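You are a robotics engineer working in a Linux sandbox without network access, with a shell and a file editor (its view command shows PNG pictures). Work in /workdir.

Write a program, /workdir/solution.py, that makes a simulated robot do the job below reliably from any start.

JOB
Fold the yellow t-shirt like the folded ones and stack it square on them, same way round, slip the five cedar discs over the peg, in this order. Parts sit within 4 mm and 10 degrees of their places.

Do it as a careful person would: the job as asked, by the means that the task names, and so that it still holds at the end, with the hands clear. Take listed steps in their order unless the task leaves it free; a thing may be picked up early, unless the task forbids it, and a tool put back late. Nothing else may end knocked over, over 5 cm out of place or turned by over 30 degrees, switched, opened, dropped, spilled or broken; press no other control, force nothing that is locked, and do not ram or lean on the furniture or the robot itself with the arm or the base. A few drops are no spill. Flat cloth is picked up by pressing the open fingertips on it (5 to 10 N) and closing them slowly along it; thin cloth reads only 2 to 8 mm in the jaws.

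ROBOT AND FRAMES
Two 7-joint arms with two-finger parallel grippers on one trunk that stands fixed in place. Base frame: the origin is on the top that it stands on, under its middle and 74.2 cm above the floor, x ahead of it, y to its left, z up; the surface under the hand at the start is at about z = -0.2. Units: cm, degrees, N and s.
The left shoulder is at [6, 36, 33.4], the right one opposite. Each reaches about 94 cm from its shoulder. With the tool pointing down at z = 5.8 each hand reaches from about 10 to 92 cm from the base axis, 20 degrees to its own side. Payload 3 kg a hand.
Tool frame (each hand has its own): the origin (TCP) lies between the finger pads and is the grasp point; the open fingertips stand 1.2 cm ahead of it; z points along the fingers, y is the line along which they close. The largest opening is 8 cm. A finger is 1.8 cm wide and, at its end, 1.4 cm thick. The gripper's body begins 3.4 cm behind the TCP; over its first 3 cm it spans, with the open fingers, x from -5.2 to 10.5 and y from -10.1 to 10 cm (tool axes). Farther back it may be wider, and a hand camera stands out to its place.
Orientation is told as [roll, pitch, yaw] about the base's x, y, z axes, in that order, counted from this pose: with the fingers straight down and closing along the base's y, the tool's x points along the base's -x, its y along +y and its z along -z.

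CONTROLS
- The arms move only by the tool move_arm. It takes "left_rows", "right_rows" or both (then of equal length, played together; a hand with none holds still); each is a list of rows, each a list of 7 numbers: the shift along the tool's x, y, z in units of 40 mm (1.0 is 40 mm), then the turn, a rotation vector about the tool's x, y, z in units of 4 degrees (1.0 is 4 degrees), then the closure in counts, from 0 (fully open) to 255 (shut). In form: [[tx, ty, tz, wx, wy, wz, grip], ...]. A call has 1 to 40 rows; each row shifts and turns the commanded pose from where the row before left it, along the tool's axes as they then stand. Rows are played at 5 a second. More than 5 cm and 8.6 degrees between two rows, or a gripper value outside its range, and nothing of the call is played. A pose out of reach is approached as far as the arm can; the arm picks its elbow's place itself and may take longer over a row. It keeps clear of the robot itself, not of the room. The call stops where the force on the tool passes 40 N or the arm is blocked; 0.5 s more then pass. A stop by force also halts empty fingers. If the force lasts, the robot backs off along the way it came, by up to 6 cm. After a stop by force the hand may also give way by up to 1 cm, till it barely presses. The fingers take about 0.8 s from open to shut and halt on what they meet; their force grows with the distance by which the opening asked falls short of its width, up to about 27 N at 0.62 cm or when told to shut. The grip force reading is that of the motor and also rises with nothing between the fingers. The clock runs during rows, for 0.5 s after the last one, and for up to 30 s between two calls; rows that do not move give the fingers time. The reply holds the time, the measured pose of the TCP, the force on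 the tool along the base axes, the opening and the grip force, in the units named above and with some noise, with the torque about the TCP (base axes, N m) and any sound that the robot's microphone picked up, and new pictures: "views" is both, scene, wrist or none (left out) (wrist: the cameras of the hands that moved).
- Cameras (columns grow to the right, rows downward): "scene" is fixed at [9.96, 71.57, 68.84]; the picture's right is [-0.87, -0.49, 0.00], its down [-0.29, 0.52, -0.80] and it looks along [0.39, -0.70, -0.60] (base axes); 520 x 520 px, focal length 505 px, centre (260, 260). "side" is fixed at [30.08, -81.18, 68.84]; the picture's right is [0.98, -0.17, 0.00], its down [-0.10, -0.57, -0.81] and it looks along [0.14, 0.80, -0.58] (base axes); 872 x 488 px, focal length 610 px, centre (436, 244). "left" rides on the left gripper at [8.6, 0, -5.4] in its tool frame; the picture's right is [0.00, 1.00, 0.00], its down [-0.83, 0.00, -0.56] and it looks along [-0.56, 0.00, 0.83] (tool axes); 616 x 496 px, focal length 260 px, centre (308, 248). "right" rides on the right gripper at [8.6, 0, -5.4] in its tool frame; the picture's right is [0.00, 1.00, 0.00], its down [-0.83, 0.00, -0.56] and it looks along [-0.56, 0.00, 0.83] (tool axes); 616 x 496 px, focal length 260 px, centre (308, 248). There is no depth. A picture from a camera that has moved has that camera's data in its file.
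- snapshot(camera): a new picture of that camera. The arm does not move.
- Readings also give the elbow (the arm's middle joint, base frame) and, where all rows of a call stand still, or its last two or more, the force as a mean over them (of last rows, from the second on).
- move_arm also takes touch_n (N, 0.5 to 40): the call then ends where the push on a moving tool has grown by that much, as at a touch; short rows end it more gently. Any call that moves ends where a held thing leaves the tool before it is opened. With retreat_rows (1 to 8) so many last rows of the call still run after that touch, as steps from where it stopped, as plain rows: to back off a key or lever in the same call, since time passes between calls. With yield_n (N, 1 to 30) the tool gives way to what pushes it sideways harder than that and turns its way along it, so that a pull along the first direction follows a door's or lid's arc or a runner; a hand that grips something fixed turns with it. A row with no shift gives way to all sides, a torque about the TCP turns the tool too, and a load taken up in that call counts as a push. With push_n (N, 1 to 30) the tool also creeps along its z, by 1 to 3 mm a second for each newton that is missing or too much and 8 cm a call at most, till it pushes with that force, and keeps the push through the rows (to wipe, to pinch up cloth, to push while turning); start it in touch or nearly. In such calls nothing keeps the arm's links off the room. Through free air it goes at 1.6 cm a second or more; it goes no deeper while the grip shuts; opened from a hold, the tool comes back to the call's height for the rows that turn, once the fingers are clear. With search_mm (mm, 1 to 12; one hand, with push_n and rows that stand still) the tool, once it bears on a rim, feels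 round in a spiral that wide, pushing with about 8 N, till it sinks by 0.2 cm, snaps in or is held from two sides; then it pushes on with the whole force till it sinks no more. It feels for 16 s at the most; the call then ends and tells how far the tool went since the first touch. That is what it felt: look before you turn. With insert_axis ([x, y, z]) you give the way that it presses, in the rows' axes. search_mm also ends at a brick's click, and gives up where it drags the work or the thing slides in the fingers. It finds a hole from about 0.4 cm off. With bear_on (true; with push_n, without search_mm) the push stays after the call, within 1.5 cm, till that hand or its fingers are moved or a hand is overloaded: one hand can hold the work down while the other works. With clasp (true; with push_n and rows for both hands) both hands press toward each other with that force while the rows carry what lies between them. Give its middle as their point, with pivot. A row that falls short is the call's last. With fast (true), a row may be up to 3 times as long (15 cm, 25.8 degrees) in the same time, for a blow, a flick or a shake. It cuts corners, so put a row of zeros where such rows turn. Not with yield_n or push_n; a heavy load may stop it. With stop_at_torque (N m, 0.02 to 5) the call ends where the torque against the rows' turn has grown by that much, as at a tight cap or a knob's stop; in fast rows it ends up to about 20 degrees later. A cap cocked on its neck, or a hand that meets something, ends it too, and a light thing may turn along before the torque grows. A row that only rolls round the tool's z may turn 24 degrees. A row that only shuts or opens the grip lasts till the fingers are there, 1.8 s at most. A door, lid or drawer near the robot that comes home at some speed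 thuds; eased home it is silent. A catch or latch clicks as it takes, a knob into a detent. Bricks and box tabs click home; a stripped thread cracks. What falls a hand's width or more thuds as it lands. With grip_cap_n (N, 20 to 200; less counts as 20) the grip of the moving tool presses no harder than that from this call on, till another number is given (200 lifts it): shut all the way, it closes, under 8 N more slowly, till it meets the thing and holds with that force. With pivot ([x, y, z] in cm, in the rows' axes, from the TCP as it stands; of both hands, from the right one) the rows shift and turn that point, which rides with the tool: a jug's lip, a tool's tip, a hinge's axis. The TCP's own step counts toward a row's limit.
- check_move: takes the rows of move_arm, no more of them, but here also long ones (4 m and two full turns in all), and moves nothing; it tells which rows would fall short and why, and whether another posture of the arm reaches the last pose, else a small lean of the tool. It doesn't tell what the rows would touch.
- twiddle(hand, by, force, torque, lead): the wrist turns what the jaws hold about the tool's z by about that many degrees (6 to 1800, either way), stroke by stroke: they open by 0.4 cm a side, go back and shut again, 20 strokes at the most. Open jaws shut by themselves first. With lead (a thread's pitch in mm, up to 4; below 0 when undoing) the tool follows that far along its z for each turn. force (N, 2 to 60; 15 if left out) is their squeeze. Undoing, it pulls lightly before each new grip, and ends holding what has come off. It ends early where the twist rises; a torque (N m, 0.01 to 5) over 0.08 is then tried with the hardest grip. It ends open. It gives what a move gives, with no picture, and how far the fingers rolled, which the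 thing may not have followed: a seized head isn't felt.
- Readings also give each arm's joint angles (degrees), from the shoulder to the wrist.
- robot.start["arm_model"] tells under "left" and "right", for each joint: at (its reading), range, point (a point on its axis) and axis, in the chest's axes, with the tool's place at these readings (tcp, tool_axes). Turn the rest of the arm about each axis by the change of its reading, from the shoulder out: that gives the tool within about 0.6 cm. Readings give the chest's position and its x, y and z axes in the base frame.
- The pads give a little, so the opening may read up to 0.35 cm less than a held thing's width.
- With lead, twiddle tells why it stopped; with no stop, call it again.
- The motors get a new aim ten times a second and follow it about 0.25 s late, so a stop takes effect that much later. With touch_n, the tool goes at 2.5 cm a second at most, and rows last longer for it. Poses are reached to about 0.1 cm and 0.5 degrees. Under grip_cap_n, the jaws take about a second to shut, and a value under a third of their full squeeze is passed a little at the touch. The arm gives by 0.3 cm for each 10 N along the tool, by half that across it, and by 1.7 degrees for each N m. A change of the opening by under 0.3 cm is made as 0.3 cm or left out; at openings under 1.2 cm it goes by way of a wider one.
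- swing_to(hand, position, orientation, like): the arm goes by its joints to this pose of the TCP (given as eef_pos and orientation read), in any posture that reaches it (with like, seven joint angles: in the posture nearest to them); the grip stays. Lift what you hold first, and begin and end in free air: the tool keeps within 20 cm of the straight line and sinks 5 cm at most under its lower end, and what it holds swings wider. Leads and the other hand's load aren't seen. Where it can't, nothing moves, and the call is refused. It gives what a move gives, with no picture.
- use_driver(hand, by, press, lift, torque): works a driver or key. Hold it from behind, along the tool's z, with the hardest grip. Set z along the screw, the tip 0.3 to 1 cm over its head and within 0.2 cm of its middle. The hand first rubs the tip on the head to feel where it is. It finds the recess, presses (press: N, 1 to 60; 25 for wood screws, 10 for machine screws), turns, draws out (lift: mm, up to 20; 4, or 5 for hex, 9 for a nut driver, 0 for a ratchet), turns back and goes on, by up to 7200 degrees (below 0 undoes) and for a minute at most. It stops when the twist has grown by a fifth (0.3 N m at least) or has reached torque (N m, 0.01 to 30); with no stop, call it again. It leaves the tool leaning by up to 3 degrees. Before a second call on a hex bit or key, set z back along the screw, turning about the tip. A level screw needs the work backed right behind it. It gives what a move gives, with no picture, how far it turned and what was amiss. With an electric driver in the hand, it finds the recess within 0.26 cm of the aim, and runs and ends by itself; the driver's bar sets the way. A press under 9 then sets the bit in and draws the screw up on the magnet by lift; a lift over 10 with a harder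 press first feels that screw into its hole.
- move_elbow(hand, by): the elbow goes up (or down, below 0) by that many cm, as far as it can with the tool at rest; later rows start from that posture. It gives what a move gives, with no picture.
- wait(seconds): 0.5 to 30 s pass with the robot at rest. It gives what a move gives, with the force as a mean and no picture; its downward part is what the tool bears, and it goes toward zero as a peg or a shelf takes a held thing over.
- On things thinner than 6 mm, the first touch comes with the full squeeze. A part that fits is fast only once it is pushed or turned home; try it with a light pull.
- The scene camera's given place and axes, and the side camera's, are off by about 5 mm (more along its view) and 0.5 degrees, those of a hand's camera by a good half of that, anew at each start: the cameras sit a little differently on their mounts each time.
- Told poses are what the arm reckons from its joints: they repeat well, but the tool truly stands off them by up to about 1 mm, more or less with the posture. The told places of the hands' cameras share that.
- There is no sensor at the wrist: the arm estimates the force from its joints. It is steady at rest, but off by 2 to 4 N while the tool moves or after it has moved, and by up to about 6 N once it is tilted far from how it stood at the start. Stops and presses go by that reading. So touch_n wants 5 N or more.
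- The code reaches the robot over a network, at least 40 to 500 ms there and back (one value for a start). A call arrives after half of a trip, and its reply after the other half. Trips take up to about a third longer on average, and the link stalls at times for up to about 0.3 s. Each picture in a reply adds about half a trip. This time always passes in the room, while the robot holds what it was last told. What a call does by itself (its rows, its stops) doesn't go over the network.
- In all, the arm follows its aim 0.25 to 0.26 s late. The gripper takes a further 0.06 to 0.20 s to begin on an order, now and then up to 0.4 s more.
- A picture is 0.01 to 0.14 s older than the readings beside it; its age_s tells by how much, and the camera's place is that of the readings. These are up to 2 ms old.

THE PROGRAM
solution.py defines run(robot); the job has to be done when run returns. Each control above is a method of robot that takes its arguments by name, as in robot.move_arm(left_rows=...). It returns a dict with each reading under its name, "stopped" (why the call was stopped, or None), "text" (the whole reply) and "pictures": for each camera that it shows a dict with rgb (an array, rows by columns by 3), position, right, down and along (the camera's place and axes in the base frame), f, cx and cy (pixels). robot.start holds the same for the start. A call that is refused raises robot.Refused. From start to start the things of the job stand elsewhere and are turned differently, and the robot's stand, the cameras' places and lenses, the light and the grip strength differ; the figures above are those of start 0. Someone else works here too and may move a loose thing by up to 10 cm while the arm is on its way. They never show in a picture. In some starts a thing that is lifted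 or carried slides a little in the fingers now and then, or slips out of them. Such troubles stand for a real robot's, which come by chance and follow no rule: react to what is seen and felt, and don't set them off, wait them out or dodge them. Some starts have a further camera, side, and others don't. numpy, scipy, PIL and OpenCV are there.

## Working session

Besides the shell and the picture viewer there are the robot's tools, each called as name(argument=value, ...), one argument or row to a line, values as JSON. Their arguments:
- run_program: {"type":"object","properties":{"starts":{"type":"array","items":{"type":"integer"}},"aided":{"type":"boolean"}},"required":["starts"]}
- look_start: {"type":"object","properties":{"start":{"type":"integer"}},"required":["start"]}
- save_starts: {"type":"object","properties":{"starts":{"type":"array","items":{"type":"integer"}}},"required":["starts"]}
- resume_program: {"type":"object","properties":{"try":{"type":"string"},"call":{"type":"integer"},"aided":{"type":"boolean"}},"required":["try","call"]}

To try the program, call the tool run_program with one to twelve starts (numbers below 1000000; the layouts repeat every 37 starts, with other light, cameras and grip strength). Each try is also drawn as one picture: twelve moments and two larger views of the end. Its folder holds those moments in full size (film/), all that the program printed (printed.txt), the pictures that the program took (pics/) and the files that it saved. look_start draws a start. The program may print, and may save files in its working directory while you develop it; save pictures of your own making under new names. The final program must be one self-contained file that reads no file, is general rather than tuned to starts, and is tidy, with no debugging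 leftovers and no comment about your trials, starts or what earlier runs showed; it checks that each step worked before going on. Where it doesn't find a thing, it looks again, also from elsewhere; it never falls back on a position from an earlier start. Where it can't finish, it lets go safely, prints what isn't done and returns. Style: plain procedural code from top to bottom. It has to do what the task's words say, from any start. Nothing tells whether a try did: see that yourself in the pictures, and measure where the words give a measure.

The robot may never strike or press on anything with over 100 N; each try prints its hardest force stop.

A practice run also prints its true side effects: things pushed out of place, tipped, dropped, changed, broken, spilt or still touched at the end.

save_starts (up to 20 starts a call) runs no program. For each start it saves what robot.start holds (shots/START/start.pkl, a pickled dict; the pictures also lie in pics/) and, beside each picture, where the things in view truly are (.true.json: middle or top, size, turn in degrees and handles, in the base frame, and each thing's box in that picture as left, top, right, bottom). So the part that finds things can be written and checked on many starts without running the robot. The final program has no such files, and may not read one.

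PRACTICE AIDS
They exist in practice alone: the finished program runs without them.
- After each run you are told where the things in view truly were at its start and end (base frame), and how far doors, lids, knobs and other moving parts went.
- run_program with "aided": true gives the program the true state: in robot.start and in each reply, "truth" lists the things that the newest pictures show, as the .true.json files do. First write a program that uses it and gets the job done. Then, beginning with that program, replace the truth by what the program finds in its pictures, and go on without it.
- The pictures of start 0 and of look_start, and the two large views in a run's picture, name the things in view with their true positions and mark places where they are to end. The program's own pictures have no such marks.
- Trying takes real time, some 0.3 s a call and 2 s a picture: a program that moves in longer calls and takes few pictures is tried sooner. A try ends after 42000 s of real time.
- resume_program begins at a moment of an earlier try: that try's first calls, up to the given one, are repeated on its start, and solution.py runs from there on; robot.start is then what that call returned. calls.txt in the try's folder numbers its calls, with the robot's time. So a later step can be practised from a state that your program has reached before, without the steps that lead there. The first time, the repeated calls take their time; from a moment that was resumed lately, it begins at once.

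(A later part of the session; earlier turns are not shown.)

```bash
cd /workdir && cat src/3_model.py src/4_plan.py
```

```text
# ---------------------------------------------------------------- how the shirt lies

SHIRT_RIM = resample(SHIRT, 1.5)
SHIRT_DEPTH = depth_in(region(SHIRT + (40, 0)))


def in_shirt(points):
    return sample(SHIRT_DEPTH, points + (40, 0))


def past_crease(lie, points):
    """A lie is [x, y, turn, crease angle, crease offset]: the flat shirt, folded once along a line, on the table."""
    return (points - (0, 21)) @ unit(lie[3]) - lie[4]


def mirrored(lie, points):
    return points - 2 * past_crease(lie, points)[..., None] * unit(lie[3])


def on_table(lie, points):
    points = np.asarray(points, float)
    return out_of(frame_at(lie[:2], lie[2]), np.where(past_crease(lie, points)[..., None] > 0, mirrored(lie, points), points))


def misfit(lie, shirt):
    rim = into(frame_at(lie[:2], lie[2]), shirt["outline"][::2])
    inside = np.minimum(np.maximum(in_shirt(rim), in_shirt(mirrored(lie, rim))), -past_crease(lie, rim) - 0.3)
    outside = np.minimum(sample(shirt["depth"], on_table(lie, SHIRT_RIM)), 0)
    dot = 0 if shirt["dot"] is None else max(0, length(on_table(lie, DOT) - shirt["dot"]) - 1.5)
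    return np.r_[inside, outside, [dot] * 8]


def refine(lie, shirt):
    for scale in (2.0, 0.7):
        lie = optimize.least_squares(misfit, lie, args=(shirt,), loss="cauchy", f_scale=scale, x_scale=[1, 1, 3, 3, 1], max_nfev=20).x
    return np.minimum(abs(misfit(lie, shirt)), 4).mean(), lie


def fit_shirt(shirt):
    """The lie that explains the shirt's outline best, and its mean error."""
    angles = np.arange(0, 360, 5)
    rays = unit(angles)
    seen = (shirt["outline"] @ rays.T).max(0)
    turned = (np.arange(len(angles)) - np.arange(len(angles))[:, None]) % len(angles)
    guesses = []
    for angle in range(0, 360, 10):
        for offset in range(0, 28, 2):
            extent = (on_table([0, 0, 0, angle, offset], SHIRT_RIM) @ rays.T).max(0)
            gaps = seen - extent[turned]
            shifts = 2 * gaps @ rays / len(angles)
            errors = abs(gaps - shifts @ rays.T).mean(1)
            for turn in np.flatnonzero((errors < np.roll(errors, 1)) & (errors <= np.roll(errors, -1)) & (errors < 2.2)):
                lie = np.r_[shifts[turn], angles[turn], angle, offset]
                guesses.append((np.minimum(abs(misfit(lie, shirt)), 4).mean(), lie))
    starts = []
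    for error, lie in sorted(guesses, key=lambda guess: guess[0]):
        if len(starts) < 10 and all(abs(wrap(lie[2:4] - other[2:4])).max() > 25 for other in starts):
            starts.append(lie)
    return min([refine(lie, shirt) for lie in starts], key=lambda fit: fit[0], default=(np.inf, None))


def face_of(lie, shirt):
    """1 if the main part of the shirt lies face up, -1 if face down, 0 if that can't be seen."""
    part = -1 if past_crease(lie, DOT) > 0 else 1
    if abs(past_crease(lie, DOT)) < 1:
        return 0
    if shirt["dot"] is not None:
        return part
    return -part if in_shirt(mirrored(lie, DOT)) < -1 else 0


def lies_single(lie, point):
    return abs(past_crease(lie, point)) < 3 or in_shirt(mirrored(lie, point)) < -1.5


def inward_from(shirt, point):
    ring = unit(np.arange(0, 360, 10))
    return unit(heading(np.clip(sample(shirt["depth"], point + 2.5 * ring) + 0.3, 0, 0.6) @ ring))


def inside_corner(shirt, corner):
    """The spot to pinch for a corner of the outline: on the bare table, and deeper after each miss."""
    aim = corner + (1.5 + world["missed"]) * inward_from(shirt, corner)
    off = length(CELLS - aim) + 5 * np.maximum(0, 2.8 - world["free"]) + 20 * (shirt["depth"] < 0.7)
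    return CELLS[np.unravel_index(np.argmin(off), off.shape)]


def tips_of(shirt):
    """Corners that stick out of the outline, sharpest first: (bluntness, where to pinch, inward direction)."""
    outline = shirt["outline"]
    blunt = sample(cv2.GaussianBlur(shirt["mask"].astype(np.float32), (0, 0), 3.0 * PX), outline)
    corners = np.flatnonzero(blunt == ndimage.minimum_filter1d(blunt, 13, mode="wrap"))
    spots = [inside_corner(shirt, outline[i]) for i in corners]
    return sorted([(blunt[i] + length(spot - outline[i]) / 50, spot, inward_from(shirt, outline[i])) for i, spot in zip(corners, spots)],
                  key=lambda tip: tip[0])


# ---------------------------------------------------------------- planning holds and lays

def span_of(spots):
    """A span is where the two hands are: [x, y, line, width, run]. The line points from the right hand to the left.

    The run is how far to the left of that line the hands start when they lay the cloth down there."""
    across = spots[..., 0, :] - spots[..., 1, :]
    x, y = np.moveaxis(spots.mean(-2), -1, 0)
    return np.stack([x, y, 90 + wrap(heading(across) - 90), length(across), 0 * x], -1)


def lay_frame(lay):
    """The frame of a laid cloth: toward the left hand, and toward the trailing end."""
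    return np.stack([lay[..., :2], unit(lay[..., 2]), unit(lay[..., 2] + 90 * np.sign(lay[..., 4]))], -2)


def move_of(start, lay, *profile, slack=0.0, twist=0.0, bow=17.0):
    """A move pinches at one span and lays at another. Its profile has rows of (phase, share of the run, height).

    The phase is 0 at the pinch, 1 at the top of the lay and 2 at its end; the last row is for the opened hands.
    Up to the top, the hands keep some slack. twist is the share of a style's twist that the hands may take,
    and bow is their usual forward lean at the end."""
    rows = np.array([(0, 0, CLEAR_Z), (0, 0, PINCH_Z), *profile])
    ticks = np.arange(2 * len(rows) - 1) / 2
    return {"start": start, "lay": lay, "slack": slack, "twist": twist, "bow": bow,
            "profile": np.stack([np.interp(ticks, np.arange(len(rows)), column) for column in rows.T], 1)}


def hanging_move(start, lay, drop, **options):
    """Lift the shirt clear, lower its end onto the table, and draw it out smooth."""
    return move_of(start, lay, *np.linspace((0, 0, 14), (1, 1, drop + 4), 3), (1.2, 0.92, 0.75 * drop),
                   (2, 0.12, LAY_Z + 3), (2, 0, LAY_Z), (2, -0.06, LAY_Z + 7), **options)


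def side_move(spots, inward):
    """Lift a crease back over the strip, which stays down, and lay it again so that its flap goes under."""
    start, strip = span_of(spots), world["pile"]["size"][1]
    lay = span_of(spots + (CREASE_PINCH / 2 - 0.5) * inward[..., None, :]) + (0, 0, 0, STRETCH - 0.5, 0)
    lay[..., 4] = (strip - 2.2) * np.sign(np.sum(unit(lay[..., 2] + 90) * inward, -1))
    return move_of(start, lay, (0.3, 0.1, 6), (0.8, 0.55, strip - 3), (1, 1, strip - 0.7),
                   (2, 0.17, LAY_Z + 3), (2, 0, LAY_Z), (2, -0.15, LAY_Z + 7))


def pile_move(spots):
    """Carry the doubled strip over the peg and lay it on the pile. The opened fingers stroke the pinched loop flat."""
    start, pile, depth = span_of(spots), world["pile"]["frame"], world["pile"]["size"][0]
    lay = start * (0, 0, 0, 1, 0) + np.r_[out_of(pile, (depth / 2 - WIDE_PINCH / 2, 0.3)), heading(pile[2]), 0.5, depth - 1.5]
    return move_of(start, lay, *np.linspace((0, 0, depth + 6), (1, 1, depth + 12), 4), (1, 1, PILE_TOP + depth + 2),
                   (2, 0.15, PILE_TOP + LAY_Z + 3), (2, 0, PILE_TOP + LAY_Z), (2, -0.2, PILE_TOP + LAY_Z + 0.3), bow=0)


def hand_paths(move, style):
    """Both hands' poses along a move, with their cameras outward, and the joints to begin with."""
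    phase, behind, height = move["profile"].T
    start, lay, share = move["start"][..., None, :], move["lay"][..., None, :], np.minimum(phase, 1)[:, None]
    span = (1 - share) * start + share * lay
    line, width, across = span[..., 2], span[..., 3:4] - move["slack"] * share * (phase[:, None] <= 1), unit(span[..., 2] + 90)
    width[..., 0, :] += np.clip(20 - width[..., 0, :], 0, 6)
    middle = span[..., :2] + behind[:, None] * lay[..., 4:] * unit(lay[..., 2] + 90)
    blend = np.maximum(0, 1 - abs(phase - np.arange(3)[:, None]))
    paths, joints = {}, {}
    for hand, outward, own in zip(HANDS, (line, line + 180), np.split(style, 2, -1)):
        camera = outward + move["twist"] * (own[..., 6:7] + own[..., 7:] * share[:, 0])
        lean = ((own[..., 1:4] @ blend)[..., None] * unit(camera)
                - ((own[..., 4:6] + (0, move["bow"])) @ blend[1:])[..., None] * np.sign(lay[..., 4:]) * across)
        paths[hand] = place(hand, middle + width / 2 * unit(outward), world["table_z"] + height, camera + 180, lean)
        joints[hand] = upright(hand, paths[hand][..., 0, :], own[..., 0])
    return paths, joints


def faults_of(move, style):
    paths, joints = hand_paths(move, style)
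    poses = np.concatenate(list(paths.values()), -2)
    fingers = [poses[..., :2] + 2.9 * unit(poses[..., 3] + turn) for turn in (90, -90)]
    footing = np.minimum(sample(world["bare"], fingers), sample(world["on_table"], fingers) + 1).min(0)
    odd = np.broadcast_to((style - STYLE[0]) / STYLE[3], footing.shape[:-1] + STYLE[0].shape)
    aloft = np.interp(poses[..., 2] - world["table_z"], (PINCH_Z, LAY_Z, PILE_TOP + LAY_Z), (-2, 0.9, 3))
    return np.concatenate([rehearse(paths, joints), cramped(np.maximum(footing, aloft)), odd], -1)


def improved(faults, x, low, high):
    """Lower the sum of the squared faults by damped Gauss-Newton steps. Gives that sum and the parameters."""
    scale = (high - low) / 10
    for _ in range(12):
        now, *nudged = faults(x + np.vstack([0 * x, 0.05 * np.diag(scale)]))
        slopes = (np.array(nudged) - now) / 0.05
        slopes[np.where(slopes @ now > 0, x <= low, x >= high)] = 0
        steps = [np.linalg.solve(slopes @ slopes.T + damping * np.eye(len(x)), slopes @ now) for damping in np.geomspace(0.05, 5000, 12)]
        tries = np.clip(x - scale * steps, low, high)
        costs = length(faults(tries)) ** 2
        x = tries[np.argmin(costs)]
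        if costs.min() > 0.96 * now @ now - 0.5:
            break
    return costs.min(), x


def best_of(faults, guesses, low, high):
    """Improve the best few guesses that differ, until one is good enough."""
    costs, best = length(faults(guesses)), (np.inf, None)
    for enough in (5, 12, 25, 50, np.inf):
        guess = guesses[np.argmin(costs)]
        costs[length((guesses - guess) / (high - low + 1)) < 0.15] = np.inf
        best = min(best, improved(faults, guess, low, high), key=lambda found: found[0])
        if best[0] < enough:
            break
    return best


def styles():
    """A spread of styles to start from."""
    picks = np.random.default_rng(0).uniform(STYLE[1], STYLE[2], (120, STYLE.shape[1]))
    return STYLE[0] + np.linspace(0, 1, len(picks))[:, None] * (picks - STYLE[0])


def with_style(move):
    cost, style = best_of(lambda style: faults_of(move, style), styles(), *STYLE[1:3])
    return dict(move, style=style, cost=cost)


def pinch_cost(spots):
    """Roughly how hard it is to pinch at pairs of points (left, right)."""
    span = span_of(spots)[..., None, :]
    leans = np.kron(list(itertools.product((-25, 0), repeat=2)), np.eye(STYLE.shape[1] // 2)[1])
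    return (length(faults_of(move_of(span, span), STYLE[0] + leans)) ** 2).min(-1)


def plan_pinch(hold, spots):
    return with_style(move_of(span_of(spots), span_of(spots), twist=hold[0] != "crease"))


def off_bare_table(points):
    room = np.minimum(sample(world["bare"], points), sample(world["on_table"], points) - 1)
    return np.maximum(0, 1.5 - room) * np.sqrt(8 / points.shape[-2])


def placements(shape, width, runs, count):
    """A spread of lays that leave a shape on the bare table."""
    x, y, line = np.random.default_rng(0).uniform((-18, -16, 15), (12, 18, 165), (4000, 3)).T
    lays = np.c_[out_of(world["work"], np.c_[x, y]), line, np.full_like(x, width), np.resize(runs, len(x))]
    lays[:, :2] = out_of(lay_frame(lays), -(shape.min(0) + shape.max(0)) / 2)
    costs = length(off_bare_table(out_of(lay_frame(lays), shape))) ** 2
    return lays[costs < costs.min() + 30][:count]


def held_points(hold):
    """A hold is (step, side, order). These are the points of the flat shirt that the left and the right hand hold."""
    step, side, order = hold
    u = world["pile"]["size"][1] / 2 - 0.25
    points = {"crease": [(u, np.interp(u, *HALF_SHIRT[[6, 5]].T) - 1.3), (u, 1.3)], "edge": [SEAM, HEM],
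              "diagonal": [SLEEVE * (-1, 1), HEM], "sleeves": [SLEEVE * (-1, 1), SLEEVE]}[step]
    return np.array(points)[::order] * (side, 1)


def cross_ends():
    """Where the left and the right hand lift the shirt once its sides are folded."""
    depth, width = world["pile"]["size"]
    return np.array([[side * (width / 2 - 3.9), SHIRT[:, 1].max() - depth - 0.5] for side in (1, -1)])


def holds_after(hold):
    """The holds that the shirt offers when it has been laid down from this one."""
    step, side, order = hold
    if step == "crease":
        return [None]
    offered = {"edge": [("crease", -side), ("crease", side), ("edge", -side), ("diagonal", side)],
               "diagonal": [("edge", side), ("sleeves", 1)], "sleeves": [("diagonal", side), ("diagonal", -side)]}[step]
    return [(*kind, way) for kind in offered for way in (order, -order)]


def hanging(held, points):
    """Where points of the shirt hang below two held ones: along their line, and down from it."""
    along, down = np.moveaxis(into(frame_at(held.mean(0), heading(held[0] - held[1])), points), -1, 0)
    return np.stack([along, abs(down) - 1], -1)


def later_moves(hold, following, frames):
    """What comes after laying the shirt down in these frames: the next pinch, or the last two folds."""
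    def landed(points):
        return out_of(frames, hanging(held_points(hold), points))

    if following:
        return [move_of(*[span_of(landed(held_points(following)))] * 2, twist=0.3 * (following[0] != "crease"))]
    return [side_move(landed(held_points(hold) * (-1, 1)), -frames[..., 2, :]), pile_move(landed(cross_ends()) - (0, 2))]


def plan_lay(hold, following, begun=None):
    """The move that lays the shirt down from a hold so that the following one can be taken, face up if that is a crease.

    begun is the planned pinch. Without it, only the way down from the top is judged."""
    held = held_points(hold)
    shape, flat = hanging(held, SHIRT_RIM[::2]), length(held[0] - held[1])
    pinched = flat + 2 * (hold[0] == "crease") if begun is None else begun["start"][3]
    drop, width = shape[:, 1].max() + 1, max(flat, pinched) + STRETCH
    slack = min(width - pinched + 1, np.inf if hold[0] == "sleeves" else 7)
    ways = [1, -1] if following and following[0] != "crease" else [np.sign(unit(heading(held[0] - held[1]) + 90) @ (DOT - held[0]))]

    def move_to(lay):
        move = hanging_move(lay if begun is None else begun["start"], lay, drop, slack=slack, twist=hold[0] != "crease")
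        return dict(move, profile=move["profile"][move["profile"][:, 0] >= (begun is None)])

    def faults(x):
        frames, run = lay_frame(x[:, :5]), abs(x[:, 4:5])
        moves = [move_to(x[:, :5])] + later_moves(hold, following, frames)
        tail = out_of(frames, np.outer([-0.5, -0.25, 0, 0.25, 0.5], (min(width, 36), 0))) + run[..., None] * frames[:, 2:]
        return np.hstack([off_bare_table(out_of(frames, shape)), np.maximum(0, 2 - sample(world["bare"], tail)), (run - drop - 4) / 2.5]
                         + [faults_of(move, style) for move, style in zip(moves, np.split(x[:, 5:], len(moves), 1))])

    plans, own, (usual, low, high, _) = [], slice(5, 5 + STYLE.shape[1]), np.tile(STYLE, 2 if following else 3)
    for way in sorted(ways):
        lays = placements(shape, width, way * (drop + np.array([4, -2])), 240)
        runs = sorted(way * np.array([0.75 * drop + 2, drop + 6]))
        guesses = np.c_[lays, np.tile(usual, (len(lays), 1))]
        if begun is not None:
            guesses[:, own] = begun["style"]
        plans.append(best_of(faults, guesses, np.r_[-20, -90, 0, width, runs[0], low], np.r_[100, 40, 180, width, runs[1], high]))
        if plans[0][0] < 15:
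            break
    cost, x = min(plans, key=lambda plan: plan[0])
    return dict(move_to(x[:5]), style=x[own], cost=cost)


def cost_from(hold, limit):
    """The cost of the cheapest chain of moves from a hold to the pile, or limit if none is cheaper."""
    if hold is None:
        return 0
    best = limit
    for following in holds_after(hold) if limit > MOVE_COST * (STEPS.index(hold[0]) + 1) else []:
        left = best - MOVE_COST - 8
        rest = cost_from(following, left)
        if rest < left:
            if (hold, following) not in world["lay_costs"]:
                world["lay_costs"][hold, following] = plan_lay(hold, following)["cost"]
            best = min(best, MOVE_COST + rest + world["lay_costs"][hold, following])
    return best


def best_move(offers):
    """The first move of the cheapest chain to the pile. An offer is a cost, a hold and where to pinch for it."""
    best, limit = None, TOO_COSTLY
    offers = [(cost, hold, plan_pinch(hold, spots)) for cost, hold, spots in offers]
    for cost, hold, begun in sorted(offers, key=lambda offer: offer[0] + MOVE_COST * STEPS.index(offer[1][0]) + offer[2]["cost"]):
        for following in holds_after(hold):
            left = limit - cost - begun["cost"] - 5
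            rest = cost_from(following, left)
            if rest < left:
                move = plan_lay(hold, following, begun)
                if cost + move["cost"] + rest < limit:
                    best, limit = dict(move, hold=hold), cost + move["cost"] + rest
    return best


def pinch_spot(shirt, lie, point):
    """Where to pinch a corner of the shirt, with room for the fingers, and how far that is from where it should be."""
    ring = unit(np.arange(0, 360, 10))
    expected, within = on_table(lie, [point, point + unit(heading((in_shirt(point + 2.5 * ring) > 0) @ ring))])
    found = shirt["outline"][np.argmin(length(shirt["outline"] - (expected + 4 * (expected - within))))]
    spot = inside_corner(shirt, found)
    return np.r_[spot, max(length(found - expected), length(spot - found) - 1.5 - world["missed"])]


def crease_spots(shirt, lie, ends):
    """Where to pinch the two ends of a crease, and how far that is from where they should be."""
    steps, spots = np.arange(-4, 8, 0.2), []
    for end in ends:
        line = on_table(lie, end + steps[:, None] * unit(heading(ends.mean(0) - end)))
        first = np.argmax((sample(shirt["depth"], line) > 1.2 + world["missed"] / 2) & (sample(world["free"], line) > 2.4))
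        spots.append(np.r_[line[first], abs(steps[first])])
    return np.array(spots)


def holds_on(shirt, lie):
    """The holds that the shirt offers in this lie."""
    face, offers = face_of(lie, shirt), []
    for step, side, order in itertools.product(STEPS, (1, -1), (1, -1)):
        held = held_points((step, side, order))
        if step == "crease" and (face != 1 or past_crease(lie, held).max() > -3) or step == "sleeves" and side < 0:
            continue
        spots = crease_spots(shirt, lie, held) if step == "crease" else np.array([pinch_spot(shirt, lie, point) for point in held])
        misses = spots[:, 2] / np.where(abs(held[:, 0]) == SLEEVE[0], 2.2, 1)
        if misses.max() < 3.9 and all(lies_single(lie, point) for point in held):
            cost = 4 * sum(np.maximum(0, misses - 1) ** 2)
            offers += [(cost + 20 * (up > face), (step, side * up, order), spots[:, :2]) for up in ([face] if face else [1, -1])]
    return offers


def holds_by_tips(shirt):
    """Where the shirt's lie isn't known, two far-apart corners are taken to be the ends of its sleeves."""
    pairs = [(60 * (blunt_a + blunt_b) + 50 - length(a - b), np.array([a, b]))
             for (blunt_a, a, _), (blunt_b, b, _) in itertools.permutations(tips_of(shirt)[:6], 2) if length(a - b) > 33]
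    return [(cost, ("sleeves", 1, 1), spots) for cost, spots in sorted(pairs, key=lambda found: found[0])[:6]]


def plan_trail(hand):
    """Stops along which one hand trails the hanging shirt out, so that both its ends can be pinched."""
    shape = np.array([[-24, 0], [-10, 5], [-10, -5], [5, 9], [5, -9], [22, 6], [22, -6]]) * np.sign(MID_YAW[hand])
    lays = placements(shape, 0, [48, 48, 40, 30, 15], 500)
    frames, run, yaw = lay_frame(lays), lays[:, 4:], lays[:, 2] + 180 * (hand == "left")
    lifted = raised(pose(hand), max(0, world["table_z"] + 30 - pose(hand)[2]))
    high, low = (place(hand, frames[:, 0] + along * unit(yaw), world["table_z"] + height, yaw, -10 * unit(yaw))
                 for along, height in ((run - 22, 53), (-22, LAY_Z)))
    paths = np.hstack([np.linspace(lifted, high, 6, axis=1), np.linspace(high, low, 5, axis=1)])
    faults = rehearse({hand: paths}, {hand: np.array(reading(hand, "joint angles"))})
    costs = length(np.hstack([faults, off_bare_table(out_of(frames, shape)), np.sqrt(2 * (48 - run))])) ** 2
    costs += sum(pinch_cost(out_of(frames, [(22, aside), (-22, aside)])) for aside in (-5, 5)) / 2
    return [{hand: q} for q in paths[np.argmin(costs), [0, 5, -1]]]
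```

```bash
cd /workdir && cat src/5_shirt.py src/7_run.py
```

```text
# ---------------------------------------------------------------- handling the shirt

def has_cloth(hand):
    return world["gap"][hand] == 0 and reading(hand, "finger_gap") > 0.08


def pinch(stop, width):
    """Press the open fingertips on the cloth and close them slowly. True if every hand has the layers that it should.

    After too thin a pinch, the fingers spread the cloth out again and try a wider one."""
    for opening in np.minimum(width + np.array([0, 1.3]), 7.9):
        if not go({hand: raised(q, 3) for hand, q in stop.items()}, speed=18, gap=opening):
            return False
        go({hand: raised(q, length(q[4:]) / 80 - 0.35) for hand, q in stop.items()}, speed=2.4, touch_n=9)
        closing = list(np.linspace(opening, 0, int(opening / 0.75) + 1))
        grip(stop, [opening] * 2 + closing + [0], push_n=6.5)
        if min(reading(hand, "finger_force") for hand in stop) < 15:
            grip(stop, [0] * 3)
        if min(reading(hand, "finger_gap") for hand in stop) > LEAST_GAP[width]:
            world["missed"] = 0
            return True
        grip(stop, closing[::-1])
    world["missed"] = world["missed"] % 3 + 1
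    return False


def stops_of(move):
    """The stops of a move: from over its pinch, by way of the pinch, which is the third, to its end."""
    return [dict(zip(HANDS, poses)) for poses in zip(*hand_paths(move, move["style"])[0].values())]


def take_hold(move, width):
    """Bring the arms over a move's pinch in the rehearsed postures, and pinch. True if both hands have cloth."""
    above, _, stop = stops_of(move)[:3]
    return bring(above, move["style"].reshape(2, -1)[:, 0]) and pinch(stop, width)


def carry(*stops, **options):
    return go(*stops, **options) and all(map(has_cloth, stops[0]))


def trail_out(hand):
    """Let the shirt hang from one hand, then trail it out along the table."""
    other = HANDS[hand == "left"]
    look_from({other: rest_pose(other)})
    stops = plan_trail(hand)
    if carry(*stops[:2], speed=30, turn=60) or has_cloth(hand):
        go(stops[2])
    let_go([hand], 3)


def give_up_hold():
    """After a hold went wrong, get the shirt back onto the table and the hands off it."""
    holding = [hand for hand in HANDS if has_cloth(hand)]
    high = holding and pose(holding[-1])[2] > world["table_z"] + 6
    keep = holding[-1:] if high else []
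    others = [hand for hand in HANDS if hand not in keep and world["gap"][hand] < 8]
    if others:
        let_go(others, 4)
    if keep:
        trail_out(keep[0])
    return False


def lay_down(stops, speed):
    """Carry the cloth through these stops, and let go of it for the last one."""
    if not (all(map(has_cloth, HANDS)) and carry(*stops[:-2], speed=speed)):
        return give_up_hold()
    grip(HANDS, [2.8])
    go(stops[-1], speed=10)
    return True


def lift_and_lay(move):
    """Pinch two points, let the shirt hang taut between them, and lay it down as planned."""
    lay, top = move["lay"], np.argmax(move["profile"][:, 0] > 1)
    width = CREASE_PINCH if move["hold"][0] == "crease" else CORNER_PINCH
    if not (take_hold(move, width) and carry(*stops_of(move)[3:top], speed=28, turn=55)):
        return give_up_hold()
    spread = np.r_[(move["slack"] + 0.6) / 2 * unit(lay[2]), 0, 0, 0, 0]
    go({"left": pose("left") + spread, "right": pose("right") - spread}, speed=1.6, touch_n=5)
    lay[3] = length(pose("left")[:2] - pose("right")[:2]) - 0.6
    return lay_down(stops_of(move)[top:], 22)


def lift_by_a_tip(shirt):
    """Pinch the sharpest corner of a heap and trail the shirt out by it."""
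    turn, lean = (g.ravel() for g in np.meshgrid((0, 180, 30, -30, 60, -60), (0, 15, -15)))
    choices = []
    for (blunt, point, inward), hand in itertools.product(tips_of(shirt), HANDS):
        yaw = heading(inward) + turn
        poses = place(hand, point, world["table_z"] + PINCH_Z, yaw, -lean[:, None] * unit(yaw))
        paths = np.linspace(raised(poses, CLEAR_Z), poses, 3, axis=1)
        costs = length(rehearse({hand: paths}, {hand: upright(hand, paths[:, 0])})) ** 2 + abs(turn) % 170 / 12 + abs(lean) / 10
        choices.append((costs.min() + 100 * blunt + 20 * (hand == "left"), hand, poses[np.argmin(costs)]))
    if not choices:
        return False
    hand, q = min(choices, key=lambda choice: choice[0])[1:]
    if hand == "left":
        look_from({"right": rest_pose("right")})
    if not (swing(hand, raised(q, CLEAR_Z)) and pinch({hand: q}, CORNER_PINCH)):
        return give_up_hold()
    trail_out(hand)
    return True


def fold_first_side():
    """Open the shirt out, hold by hold, until it lies face up with one side folded under. Gives its lie."""
    done = []
    while world["moves_left"] > 0:
        world["moves_left"] -= 1
        shirt = look_at_shirt()
        if shirt is None:
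            return None
        error, lie = fit_shirt(shirt)
        offers = holds_on(shirt, lie) if error < 0.75 else []
        move = best_move([(cost + MOVE_COST * done[-4:-1].count(hold[0]), hold, spots) for cost, hold, spots in offers])
        if move is None and done[-2:] != ["sleeves", "sleeves"]:
            move = best_move(holds_by_tips(shirt))
        done.append(move["hold"][0] if move else "trail")
        if move is None:
            lift_by_a_tip(shirt)
        elif lift_and_lay(move) and done[-1] == "crease":
            held = held_points(move["hold"])
            turn = move["lay"][2] - heading(held[0] - held[1])
            origin = out_of(frame_at(out_of(lay_frame(move["lay"]), (0, -1)), turn), -held.mean(0))
            return np.r_[origin, turn, 90 - 90 * move["hold"][1], abs(held[0, 0])]
    return None


def fold_second_side(lie):
    """Check the first fold, then lift the other side at its crease and lay it so that its flap goes under."""
    shirt = look_at_shirt()
    if shirt is None:
        return None
    side = -np.sign(unit(lie[3])[0])
    error, lie = refine(lie, shirt)
    ends = held_points(("crease", side, 1))
    narrow = past_crease(lie, ends * (-1, 1)) + 0.55
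    if error > 0.9 or abs(narrow).max() > 2.5:
        return None
    spots = crease_spots(shirt, lie, ends + np.outer(narrow, (0.7 * side, 0)))[:, :2]
    move = min([with_style(side_move(spots[::order], -side * unit(lie[2]))) for order in (1, -1)], key=lambda plan: plan["cost"])
    if not take_hold(move, CREASE_PINCH):
        give_up_hold()
        return None
    return lie[2] if lay_down(stops_of(move)[3:], 16) else None


def stack_on_pile(turn):
    """Check the strip, lift it across its middle, and lay it on the pile with the hem half underneath."""
    look_at_pile()
    shirt = look_at_shirt()
    if shirt is None:
        return False
    strip, size = box_of(shirt["outline"], turn)
    if abs(size[0] - world["pile"]["size"][1]) > 4 or abs(size[1] - SHIRT[:, 1].max()) > 4:
        return False
    move = with_style(pile_move(out_of(strip, cross_ends() - (0, SHIRT[:, 1].max() - size[1] / 2))))
    stops = stops_of(move)
    if not (move["cost"] < TOO_COSTLY and take_hold(move, WIDE_PINCH) and carry(*stops[3:-8])):
        return give_up_hold()
    return lay_down(stops[-8:], 14)


def fault_on_pile():
    """Look at the shirt on the pile. Gives it, and by how many cm it is worst out of square with the others."""
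    shirt = find_shirt(over_pile(), PILE_TOP + 1.2)
    if shirt is None:
        return None, np.inf
    pile, size = world["pile"]["frame"], world["pile"]["size"] + 0.7
    outline = into(pile, shirt["outline"])
    edges = np.array([-outline.min(0), outline.max(0)]) - size / 2
    dot = np.inf if shirt["dot"] is None else abs(into(pile, shirt["dot"])[1])
    return shirt, max(abs(edges).max(), abs(edges.sum(0)).max(), dot)


def fold_shirt():
    """Fold the shirt and stack it, beginning again where a step went wrong. True if it lies on the pile."""
    while world["moves_left"] > 0:
        lie = fold_first_side()
        turn = None if lie is None else fold_second_side(lie)
        if turn is not None and stack_on_pile(turn):
            shirt, fault = fault_on_pile()
            return shirt is not None
    return False


# ---------------------------------------------------------------- the job

def run(robot):
    world.update(robot=robot, reply=robot.start, gap=dict.fromkeys(HANDS, 8), table_z=0.0, obstacles={}, lay_costs={},
                 moves_left=30, missed=0)
    if not survey():
        print("Not done: the pile, the peg or the shirt wasn't found. The shirt isn't folded and the discs aren't on the peg.")
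    elif not fold_shirt():
        print("Not done: the shirt isn't folded and stacked, and the discs aren't on the peg.")
    elif not thread_discs():
        print("Not done: not all five discs are on the peg.")
    look_from({hand: clear_of_work(hand) for hand in HANDS})
```

```bash
cd /workdir && cat dev/tile.py; ls -t view | head -3; ls -t | head -3; cat src/2_vision.py
```

```text
import sys,cv2,numpy as np
# usage: tile.py out cols width files...
out,cols,w=sys.argv[1],int(sys.argv[2]),int(sys.argv[3])
ims=[]
for f in sys.argv[4:]:
    crop=None
    if '@' in f: f,c=f.split('@'); crop=list(map(int,c.split(',')))
    im=cv2.imread(f)
    if crop: im=im[crop[1]:crop[3],crop[0]:crop[2]]
    im=cv2.resize(im,(w,int(im.shape[0]*w/im.shape[1])),interpolation=cv2.INTER_CUBIC if w>im.shape[1] else cv2.INTER_AREA)
    p=f.split('/'); cv2.putText(im,(p[1] if len(p)>2 else '')+' '+p[-1][:-4],(3,14),0,0.45,(255,0,255),1)
    ims.append(im)
rows=[]
for i in range(0,len(ims),cols):
    r=ims[i:i+cols]; h=max(x.shape[0] for x in r)
    r=[np.pad(x,((0,h-x.shape[0]),(0,0),(0,0))) for x in r]
    r=np.hstack(r); rows.append(np.pad(r,((0,0),(0,min(cols,len(ims))*w-r.shape[1]),(0,0))))
cv2.imwrite('view/'+out+'.jpg',np.vstack(rows),[1,92])
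hang.jpg
st.jpg
z.jpg
view
runs
dev


# ---------------------------------------------------------------- seeing

def eye_pose(hand, spot, height, yaw, tilt=0.0):
    """The pose with the hand's camera over a spot, looking down, or by tilt degrees ahead."""
    q = place(hand, spot, world["table_z"] + height, yaw, unit(yaw) * (34.2 - tilt))
    q[..., :3] -= tool_axes(q) @ CAMERA
    return q


def picture(hand):
    return world["robot"].snapshot(camera=hand)["pictures"][hand]


def seen_at(pic, points):
    """The colours that a hand's picture shows at these points, and whether it sees them past its open fingers."""
    rays = points - pic["position"]
    ahead = np.maximum(rays @ np.asarray(pic["along"]), 1e-3)
    right, down = rays @ np.asarray(pic["right"]) / ahead, rays @ np.asarray(pic["down"]) / ahead
    col, row = pic["cx"] + pic["f"] * right - 0.5, pic["cy"] + pic["f"] * down - 0.5
    smooth = cv2.GaussianBlur(pic["rgb"].astype(np.float32), (0, 0), 0.7)
    rgb = cv2.remap(smooth, col.astype(np.float32), row.astype(np.float32), cv2.INTER_LINEAR) + 4
    seen = (col > 1) & (col < smooth.shape[1] - 2) & (row > 1) & (down < 0.7) & ((down < 0.26) | (abs(right) < 0.3))
    return rgb, seen


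def top_view(pic, height):
    return seen_at(pic, np.dstack([CELLS, np.full(CELLS.shape[:2], world["table_z"] + height)]))


def redness(rgb):
    return (rgb[..., 0] - rgb[..., 1]) / np.maximum(rgb[..., 0], rgb[..., 1])


def yellowness(rgb):
    return 1 - rgb[..., 2] / rgb[..., 1] - 1.3 * abs(redness(rgb))


def tidied(mask, operation, size):
    kernel = cv2.getStructuringElement(cv2.MORPH_ELLIPSE, (int(size * PX) | 1,) * 2)
    return cv2.morphologyEx(mask.astype(np.uint8), operation, kernel) > 0


def largest(mask):
    labels, count = ndimage.label(mask)
    return labels == 1 + np.argmax(np.bincount(labels.ravel())[1:]) if count else mask


def area(mask):
    return mask.sum() / PX ** 2


def outline_of(mask):
    contours = cv2.findContours(mask.astype(np.uint8), cv2.RETR_EXTERNAL, cv2.CHAIN_APPROX_NONE)[0]
    return resample(MAP_CORNER + max(contours, key=len)[:, 0, ::-1] / PX, 0.7)


def box_of(outline, angle):
    """The rectangle that an outline follows best, as a frame (x within 45 degrees of angle) and its size."""
    angles = angle + np.arange(-45, 45, 0.5)
    spans = [np.percentile(outline @ unit(angles + turn).T, [7, 93], axis=0) for turn in (0, 90)]
    best = np.argmin(np.diff(spans[0], axis=0) * np.diff(spans[1], axis=0))
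    frame = frame_at((0, 0), angles[best])
    low, high = into(frame, outline).min(0), into(frame, outline).max(0)
    return frame_at(out_of(frame, (low + high) / 2), angles[best]), high - low


def find_pile(pic):
    """The top folded shirt: a frame whose x runs from its collar to its fold, and its size."""
    rgb, seen = top_view(pic, 4.2)
    green = -redness(rgb)
    bright = seen & (rgb[..., 1] > 0.4 * np.percentile(rgb[..., 1][seen], 80)) & (rgb[..., 1] > 0.9 * rgb[..., 2])
    level = (np.percentile(green[bright], 40) + np.sort(green[bright])[-150 * PX ** 2:].min()) / 2
    labels = ndimage.label(tidied(bright & (green > level), cv2.MORPH_OPEN, 0.8))[0]
    patches = 1 + np.flatnonzero(np.bincount(labels.ravel())[1:] > 200 * PX ** 2)
    for label in sorted(patches, key=lambda patch: -green[labels == patch].mean()):
        mask = ndimage.binary_fill_holes(labels == label)
        frame, size = box_of(outline_of(mask), 0)
        if size[0] < size[1]:
            frame, size = box_of(outline_of(mask), heading(frame[2]))
        if size[0] < 30 and area(mask) > 0.7 * size.prod():
            along = into(frame, CELLS[mask])[:, 0]
            if np.sum(along > size[0] / 2 - 2) < np.sum(along < 2 - size[0] / 2):
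                frame = frame_at(frame[0], heading(-frame[1]))
            return {"frame": frame, "size": size, "mask": mask, "whole": seen[tidied(mask, cv2.MORPH_DILATE, 2)].all()}
    return None


def find_shirt(pic, height=0.5):
    """The yellow shirt as seen from above, with the place of the red dot of its print if that shows."""
    rgb, seen = top_view(pic, height)
    yellow = yellowness(rgb)
    lit = seen & (world["on_table"] > -4) & (rgb[..., 1] > 25)
    if area(lit) < 150:
        return None
    cloth = np.sort(yellow[lit])[-100 * PX ** 2]
    if cloth < max(np.percentile(yellow[lit], 30), 0) + 0.22:
        return None
    wood = np.median(yellow[lit & (yellow < cloth - 0.2)]).clip(0)
    mask = tidied(lit & (yellow > (cloth + wood) / 2), cv2.MORPH_OPEN, 0.6)
    tint = redness(rgb) - np.median(redness(rgb)[lit])
    printed = tidied(mask, cv2.MORPH_DILATE, 5) & lit & (abs(tint) > 0.15) & (world["free"] > 1) & (rgb.max(-1) > 50)
    printed &= (tint < 0) | (rgb[..., 0] > 0.7 * np.median(rgb[..., 0][lit]))
    mask = ndimage.binary_fill_holes(largest(tidied(mask | tidied(printed, cv2.MORPH_OPEN, 0.6), cv2.MORPH_CLOSE, 1.4)))
    if area(mask) < 100:
        return None
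    red = (redness(rgb) - np.median(redness(rgb)[mask])) * (mask & (rgb[..., 0] > 0.75 * np.median(rgb[..., 0][mask])))
    dot = largest(tidied(red > max(0.14, red.max() / 2), cv2.MORPH_OPEN, 1.2))
    return {"mask": mask, "depth": depth_in(mask), "outline": outline_of(mask), "rgb": rgb,
            "dot": CELLS[dot].mean(0) if area(dot) > 3 else None,
            "whole": seen[tidied(mask, cv2.MORPH_DILATE, 1)].all()}


def ring_of(grid, radius):
    """A map's values on a circle round each cell."""
    return np.array([np.roll(grid, shift, (0, 1)) for shift in np.round(unit(np.arange(0, 360, 30)) * radius * PX).astype(int)])


def peaks_of(score, least):
    peaks = (score == ndimage.maximum_filter(score, 3 * PX)) & (score > least)
    spots = []
    for peak, top in sorted(zip(CELLS[peaks].tolist(), score[peaks]), key=lambda found: -found[1]):
        weights = np.maximum(0, score - top / 2) * (length(CELLS - peak) < 1.2)
        spots.append(np.average(CELLS.reshape(-1, 2), axis=0, weights=weights.ravel()))
    return spots


def find_peg(pic, near, within):
    """The peg, from a picture taken about straight above it: a spot of pale wood with the brown board all round."""
    rgb, seen = top_view(pic, near[2] - world["table_z"])
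    pale = np.log(cv2.GaussianBlur(np.maximum(2 * rgb[..., 1] - rgb[..., 2], 4), (0, 0), 0.15 * PX))
    score = pale - ring_of(pale, 1.6).max(0)
    spots = peaks_of(score * (seen & (length(CELLS - near[:2]) < within) & (rgb[..., 2] < 0.85 * rgb[..., 0])), 0.2)
    return np.r_[spots[0], near[2]] if spots else None


def find_discs(pic, height=2.2, on_rim=False):
    """The middles of orange rings whose tops are at about this height over the table, or of any small orange spots."""
    rgb, seen = top_view(pic, height)
    orange = cv2.GaussianBlur(rgb[..., 0] - rgb[..., 1], (0, 0), 0.12 * PX) * seen
    ring, around = np.sort(ring_of(orange, 1.2), axis=0), np.sort(ring_of(orange, DISC_RADIUS + 0.9), axis=0)
    score = np.minimum(ring[1] - orange, 1.3 * (ring[1] - around[6])) / (abs(ring[6]) + 15)
    if on_rim:
        spot = cv2.GaussianBlur(orange, (0, 0), 0.8 * PX)
        score = 1.25 * (spot - around[10]) / (abs(spot) + 15) * ring_of(seen, 3).all(0)
    return peaks_of(score * (world["on_table"] > 0), 0.25)


def find_edge(pic, middle, angle, reach):
    """The table's edge that lies toward angle from a spot: its outward normal and its offset along that."""
    best = (-np.inf, None, None)
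    offsets = np.arange(8, 60, 0.5)
    for normal in angle + np.arange(-8, 8.1, 1):
        points = out_of(frame_at(middle, normal), np.stack(np.meshgrid(offsets, np.arange(-reach, reach), indexing="ij"), -1))
        rgb, seen = seen_at(pic, np.dstack([points, np.full(points.shape[:2], world["table_z"])]))
        wood = np.minimum(yellowness(rgb), 0.15) + 0.1 * np.log(rgb[..., 1])
        drop = np.where(seen[:-3] & seen[3:], np.clip(wood[:-3] - wood[3:], -0.3, 0.3), 0).mean(1)
        drop = ndimage.gaussian_filter1d(drop, 1)
        if drop.max() > best[0]:
            best = (drop.max(), unit(normal), middle @ unit(normal) + offsets[np.argmax(drop)] + 0.75)
    return best[1:]


def map_table(pics):
    """Note where the table ends, which part of it is bare, and the middle of the room for folding."""
    pile = world["pile"]["frame"]
    far, far_at = find_edge(pics["right"], out_of(pile, (-5, -40)), heading(pile[1]), 22)
    side, side_at = find_edge(pics["right"], out_of(pile, (-8, -40)), heading(far) - 90, 20)
    world["on_table"] = np.minimum(far_at - CELLS @ far, side_at - CELLS @ side).astype(np.float32)
    world["work"] = frame_at(np.linalg.solve([far, side], [far_at - 20, (side_at + pile[0] @ side + 10) / 2]), heading(far))
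    views = {hand: top_view(pic, 0.5) for hand, pic in pics.items()}
    nearer = length(CELLS - pics["left"]["position"][:2]) < length(CELLS - pics["right"]["position"][:2]) + 20
    things = np.zeros(CELLS.shape[:2], bool)
    for hand, share in (("left", nearer), ("right", ~(nearer & views["left"][1]))):
        rgb, seen = views[hand]
        seen = seen & (world["on_table"] > 1.5)
        things |= seen & share & (redness(rgb) > np.median(redness(rgb)[seen]) + 0.14) & (rgb[..., 0] > 35)
    labels = ndimage.label(tidied(things, cv2.MORPH_OPEN, 1.0))[0]
    things = (labels > 0) & (np.bincount(labels.ravel())[labels] > 25 * PX ** 2)
    stack = tidied(world["pile"]["mask"], cv2.MORPH_DILATE, 1.5)
    bare = ~(things | tidied(stack, cv2.MORPH_DILATE, 3))
    for x, y, radius, foot, top in POSTS:
        bare &= (CELLS[..., 0] > x + min(radius, 9)) | (abs(CELLS[..., 1] - y) > radius)
    world.update(bare=depth_in(bare), free=np.minimum(depth_in(bare), world["on_table"]))
    world["obstacles"].update(low=(depth_in(things), 3.0), pile=(depth_in(stack), 5.0))


def bare_spot(room):
    """A pose of the right hand just over the table, where there is room and both hands reach."""
    room = np.minimum(room, 13) - 0.05 * length(CELLS - world["peg"][:2])
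    spots = CELLS[::PX, ::PX][((room > 1) & (CELLS[..., 1] < world["peg"][1]))[::PX, ::PX]]
    poses = {hand: place(hand, spots, world["table_z"] + 3.2, heading(spots - SHOULDER[hand][:2]) + 2 * MID_YAW[hand]) for hand in HANDS}
    return poses["right"][np.argmax(sample(room, spots) + 5 * np.minimum(leeway("right", poses["right"]), 4)
                                    + 0.5 * np.minimum(leeway("left", poses["left"]), 4))]


def feel_table(shirt):
    """Find the table's height with the right hand's fingertips."""
    q = bare_spot(np.minimum(world["free"], -shirt["depth"]))
    look_from({"left": rest_pose("left"), "right": raised(q, 14)})
    if go({"right": q}, gap=3):
        for _ in range(4):
            if touch_down("right", raised(q, -4.5)):
                grip(["right"], [3] * 5, push_n=9)
            if reading("right", "ft_force")[2] > 5.5:
                world["table_z"] = pose("right")[2] - TIP
                return go({"right": raised(q, 14)})
    return False


def look_from(stop):
    """Bring the hands to these poses and open the fingers out of the cameras' view."""
    bring(stop)
    if any(world["gap"][hand] < 8 for hand in stop):
        grip(stop, [8])


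def view_from_above(hand, spot, height, tilt, aside=()):
    """A hand's picture from over a spot. It faces the table's far edge, unless the arm has more room otherwise."""
    poses = eye_pose(hand, spot, height, heading(world["work"][1]) + np.array([0, 30, -30, 60, -60, 90, -90, 130, 180]), tilt)
    look_from({hand: poses[np.argmax(np.minimum(leeway(hand, poses), 3))], **{other: rest_pose(other) for other in aside}})
    return picture(hand)


def rest_pose(hand):
    return place(hand, (46, 26) if hand == "left" else (30, -66), 34, -60 if hand == "left" else 30)


def survey():
    """Find the pile, the peg, the table's edges and height, and the room to work in."""
    for spot, beside in [((48, 12), (6, 0)), ((55, 28), (8, 3)), ((45, -8), (8, -3)), ((35, 20), (3, 0)), ((60, 5), (7, 0))]:
        look_from({"left": eye_pose("left", spot, 52, 0, 8), "right": eye_pose("right", np.add(spot, (0, -50)), 50, 0, 8)})
        pile = find_pile(picture("left"))
        if pile is None:
            continue
        ahead = frame_at(pile["frame"][0], wrap(4 * heading(pile["frame"][1])) / 4)
        before_pile = out_of(ahead, np.subtract((-pile["size"][0] / 2, 0), beside))
        look_from({"left": eye_pose("left", before_pile, 48, heading(ahead[1]), 12),
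                   "right": eye_pose("right", out_of(ahead, (-2, -46)), 52, heading(ahead[1]), 10)})
        pics = {hand: picture(hand) for hand in HANDS}
        pile, peg = find_pile(pics["left"]), find_peg(pics["left"], np.r_[before_pile, PEG_TOP], 9)
        if pile is None or peg is None or length(pile["frame"][0] - ahead[0]) > 12:
            continue
        world.update(pile=pile, peg=peg)
        map_table(pics)
        shirt = find_shirt(pics["right"]) or look_at_shirt()
        if shirt and feel_table(shirt) and look_at_pile():
            world["peg"][2] = world["table_z"] + PEG_TOP
            map_table(pics)
            return True
    return False


def over_pile():
    return view_from_above("left", world["pile"]["frame"][0], 44, 8, ["right"])


def look_at_pile():
    pile = find_pile(over_pile())
    if pile and pile["whole"]:
        world["pile"] = pile
    return pile is world["pile"]


def look_at_shirt():
    """See the whole shirt from above with the right hand's camera, from several places if need be."""
    shirt = None
    for spot in out_of(world["work"], [(0, 0), (0, 25), (-12, -15), (10, -10)]):
        if shirt:
            spot = (shirt["outline"].min(0) + shirt["outline"].max(0)) / 2
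        shirt = find_shirt(view_from_above("right", spot, 50, 10, ["left"]))
        if shirt and shirt["whole"]:
            break
    return shirt
```

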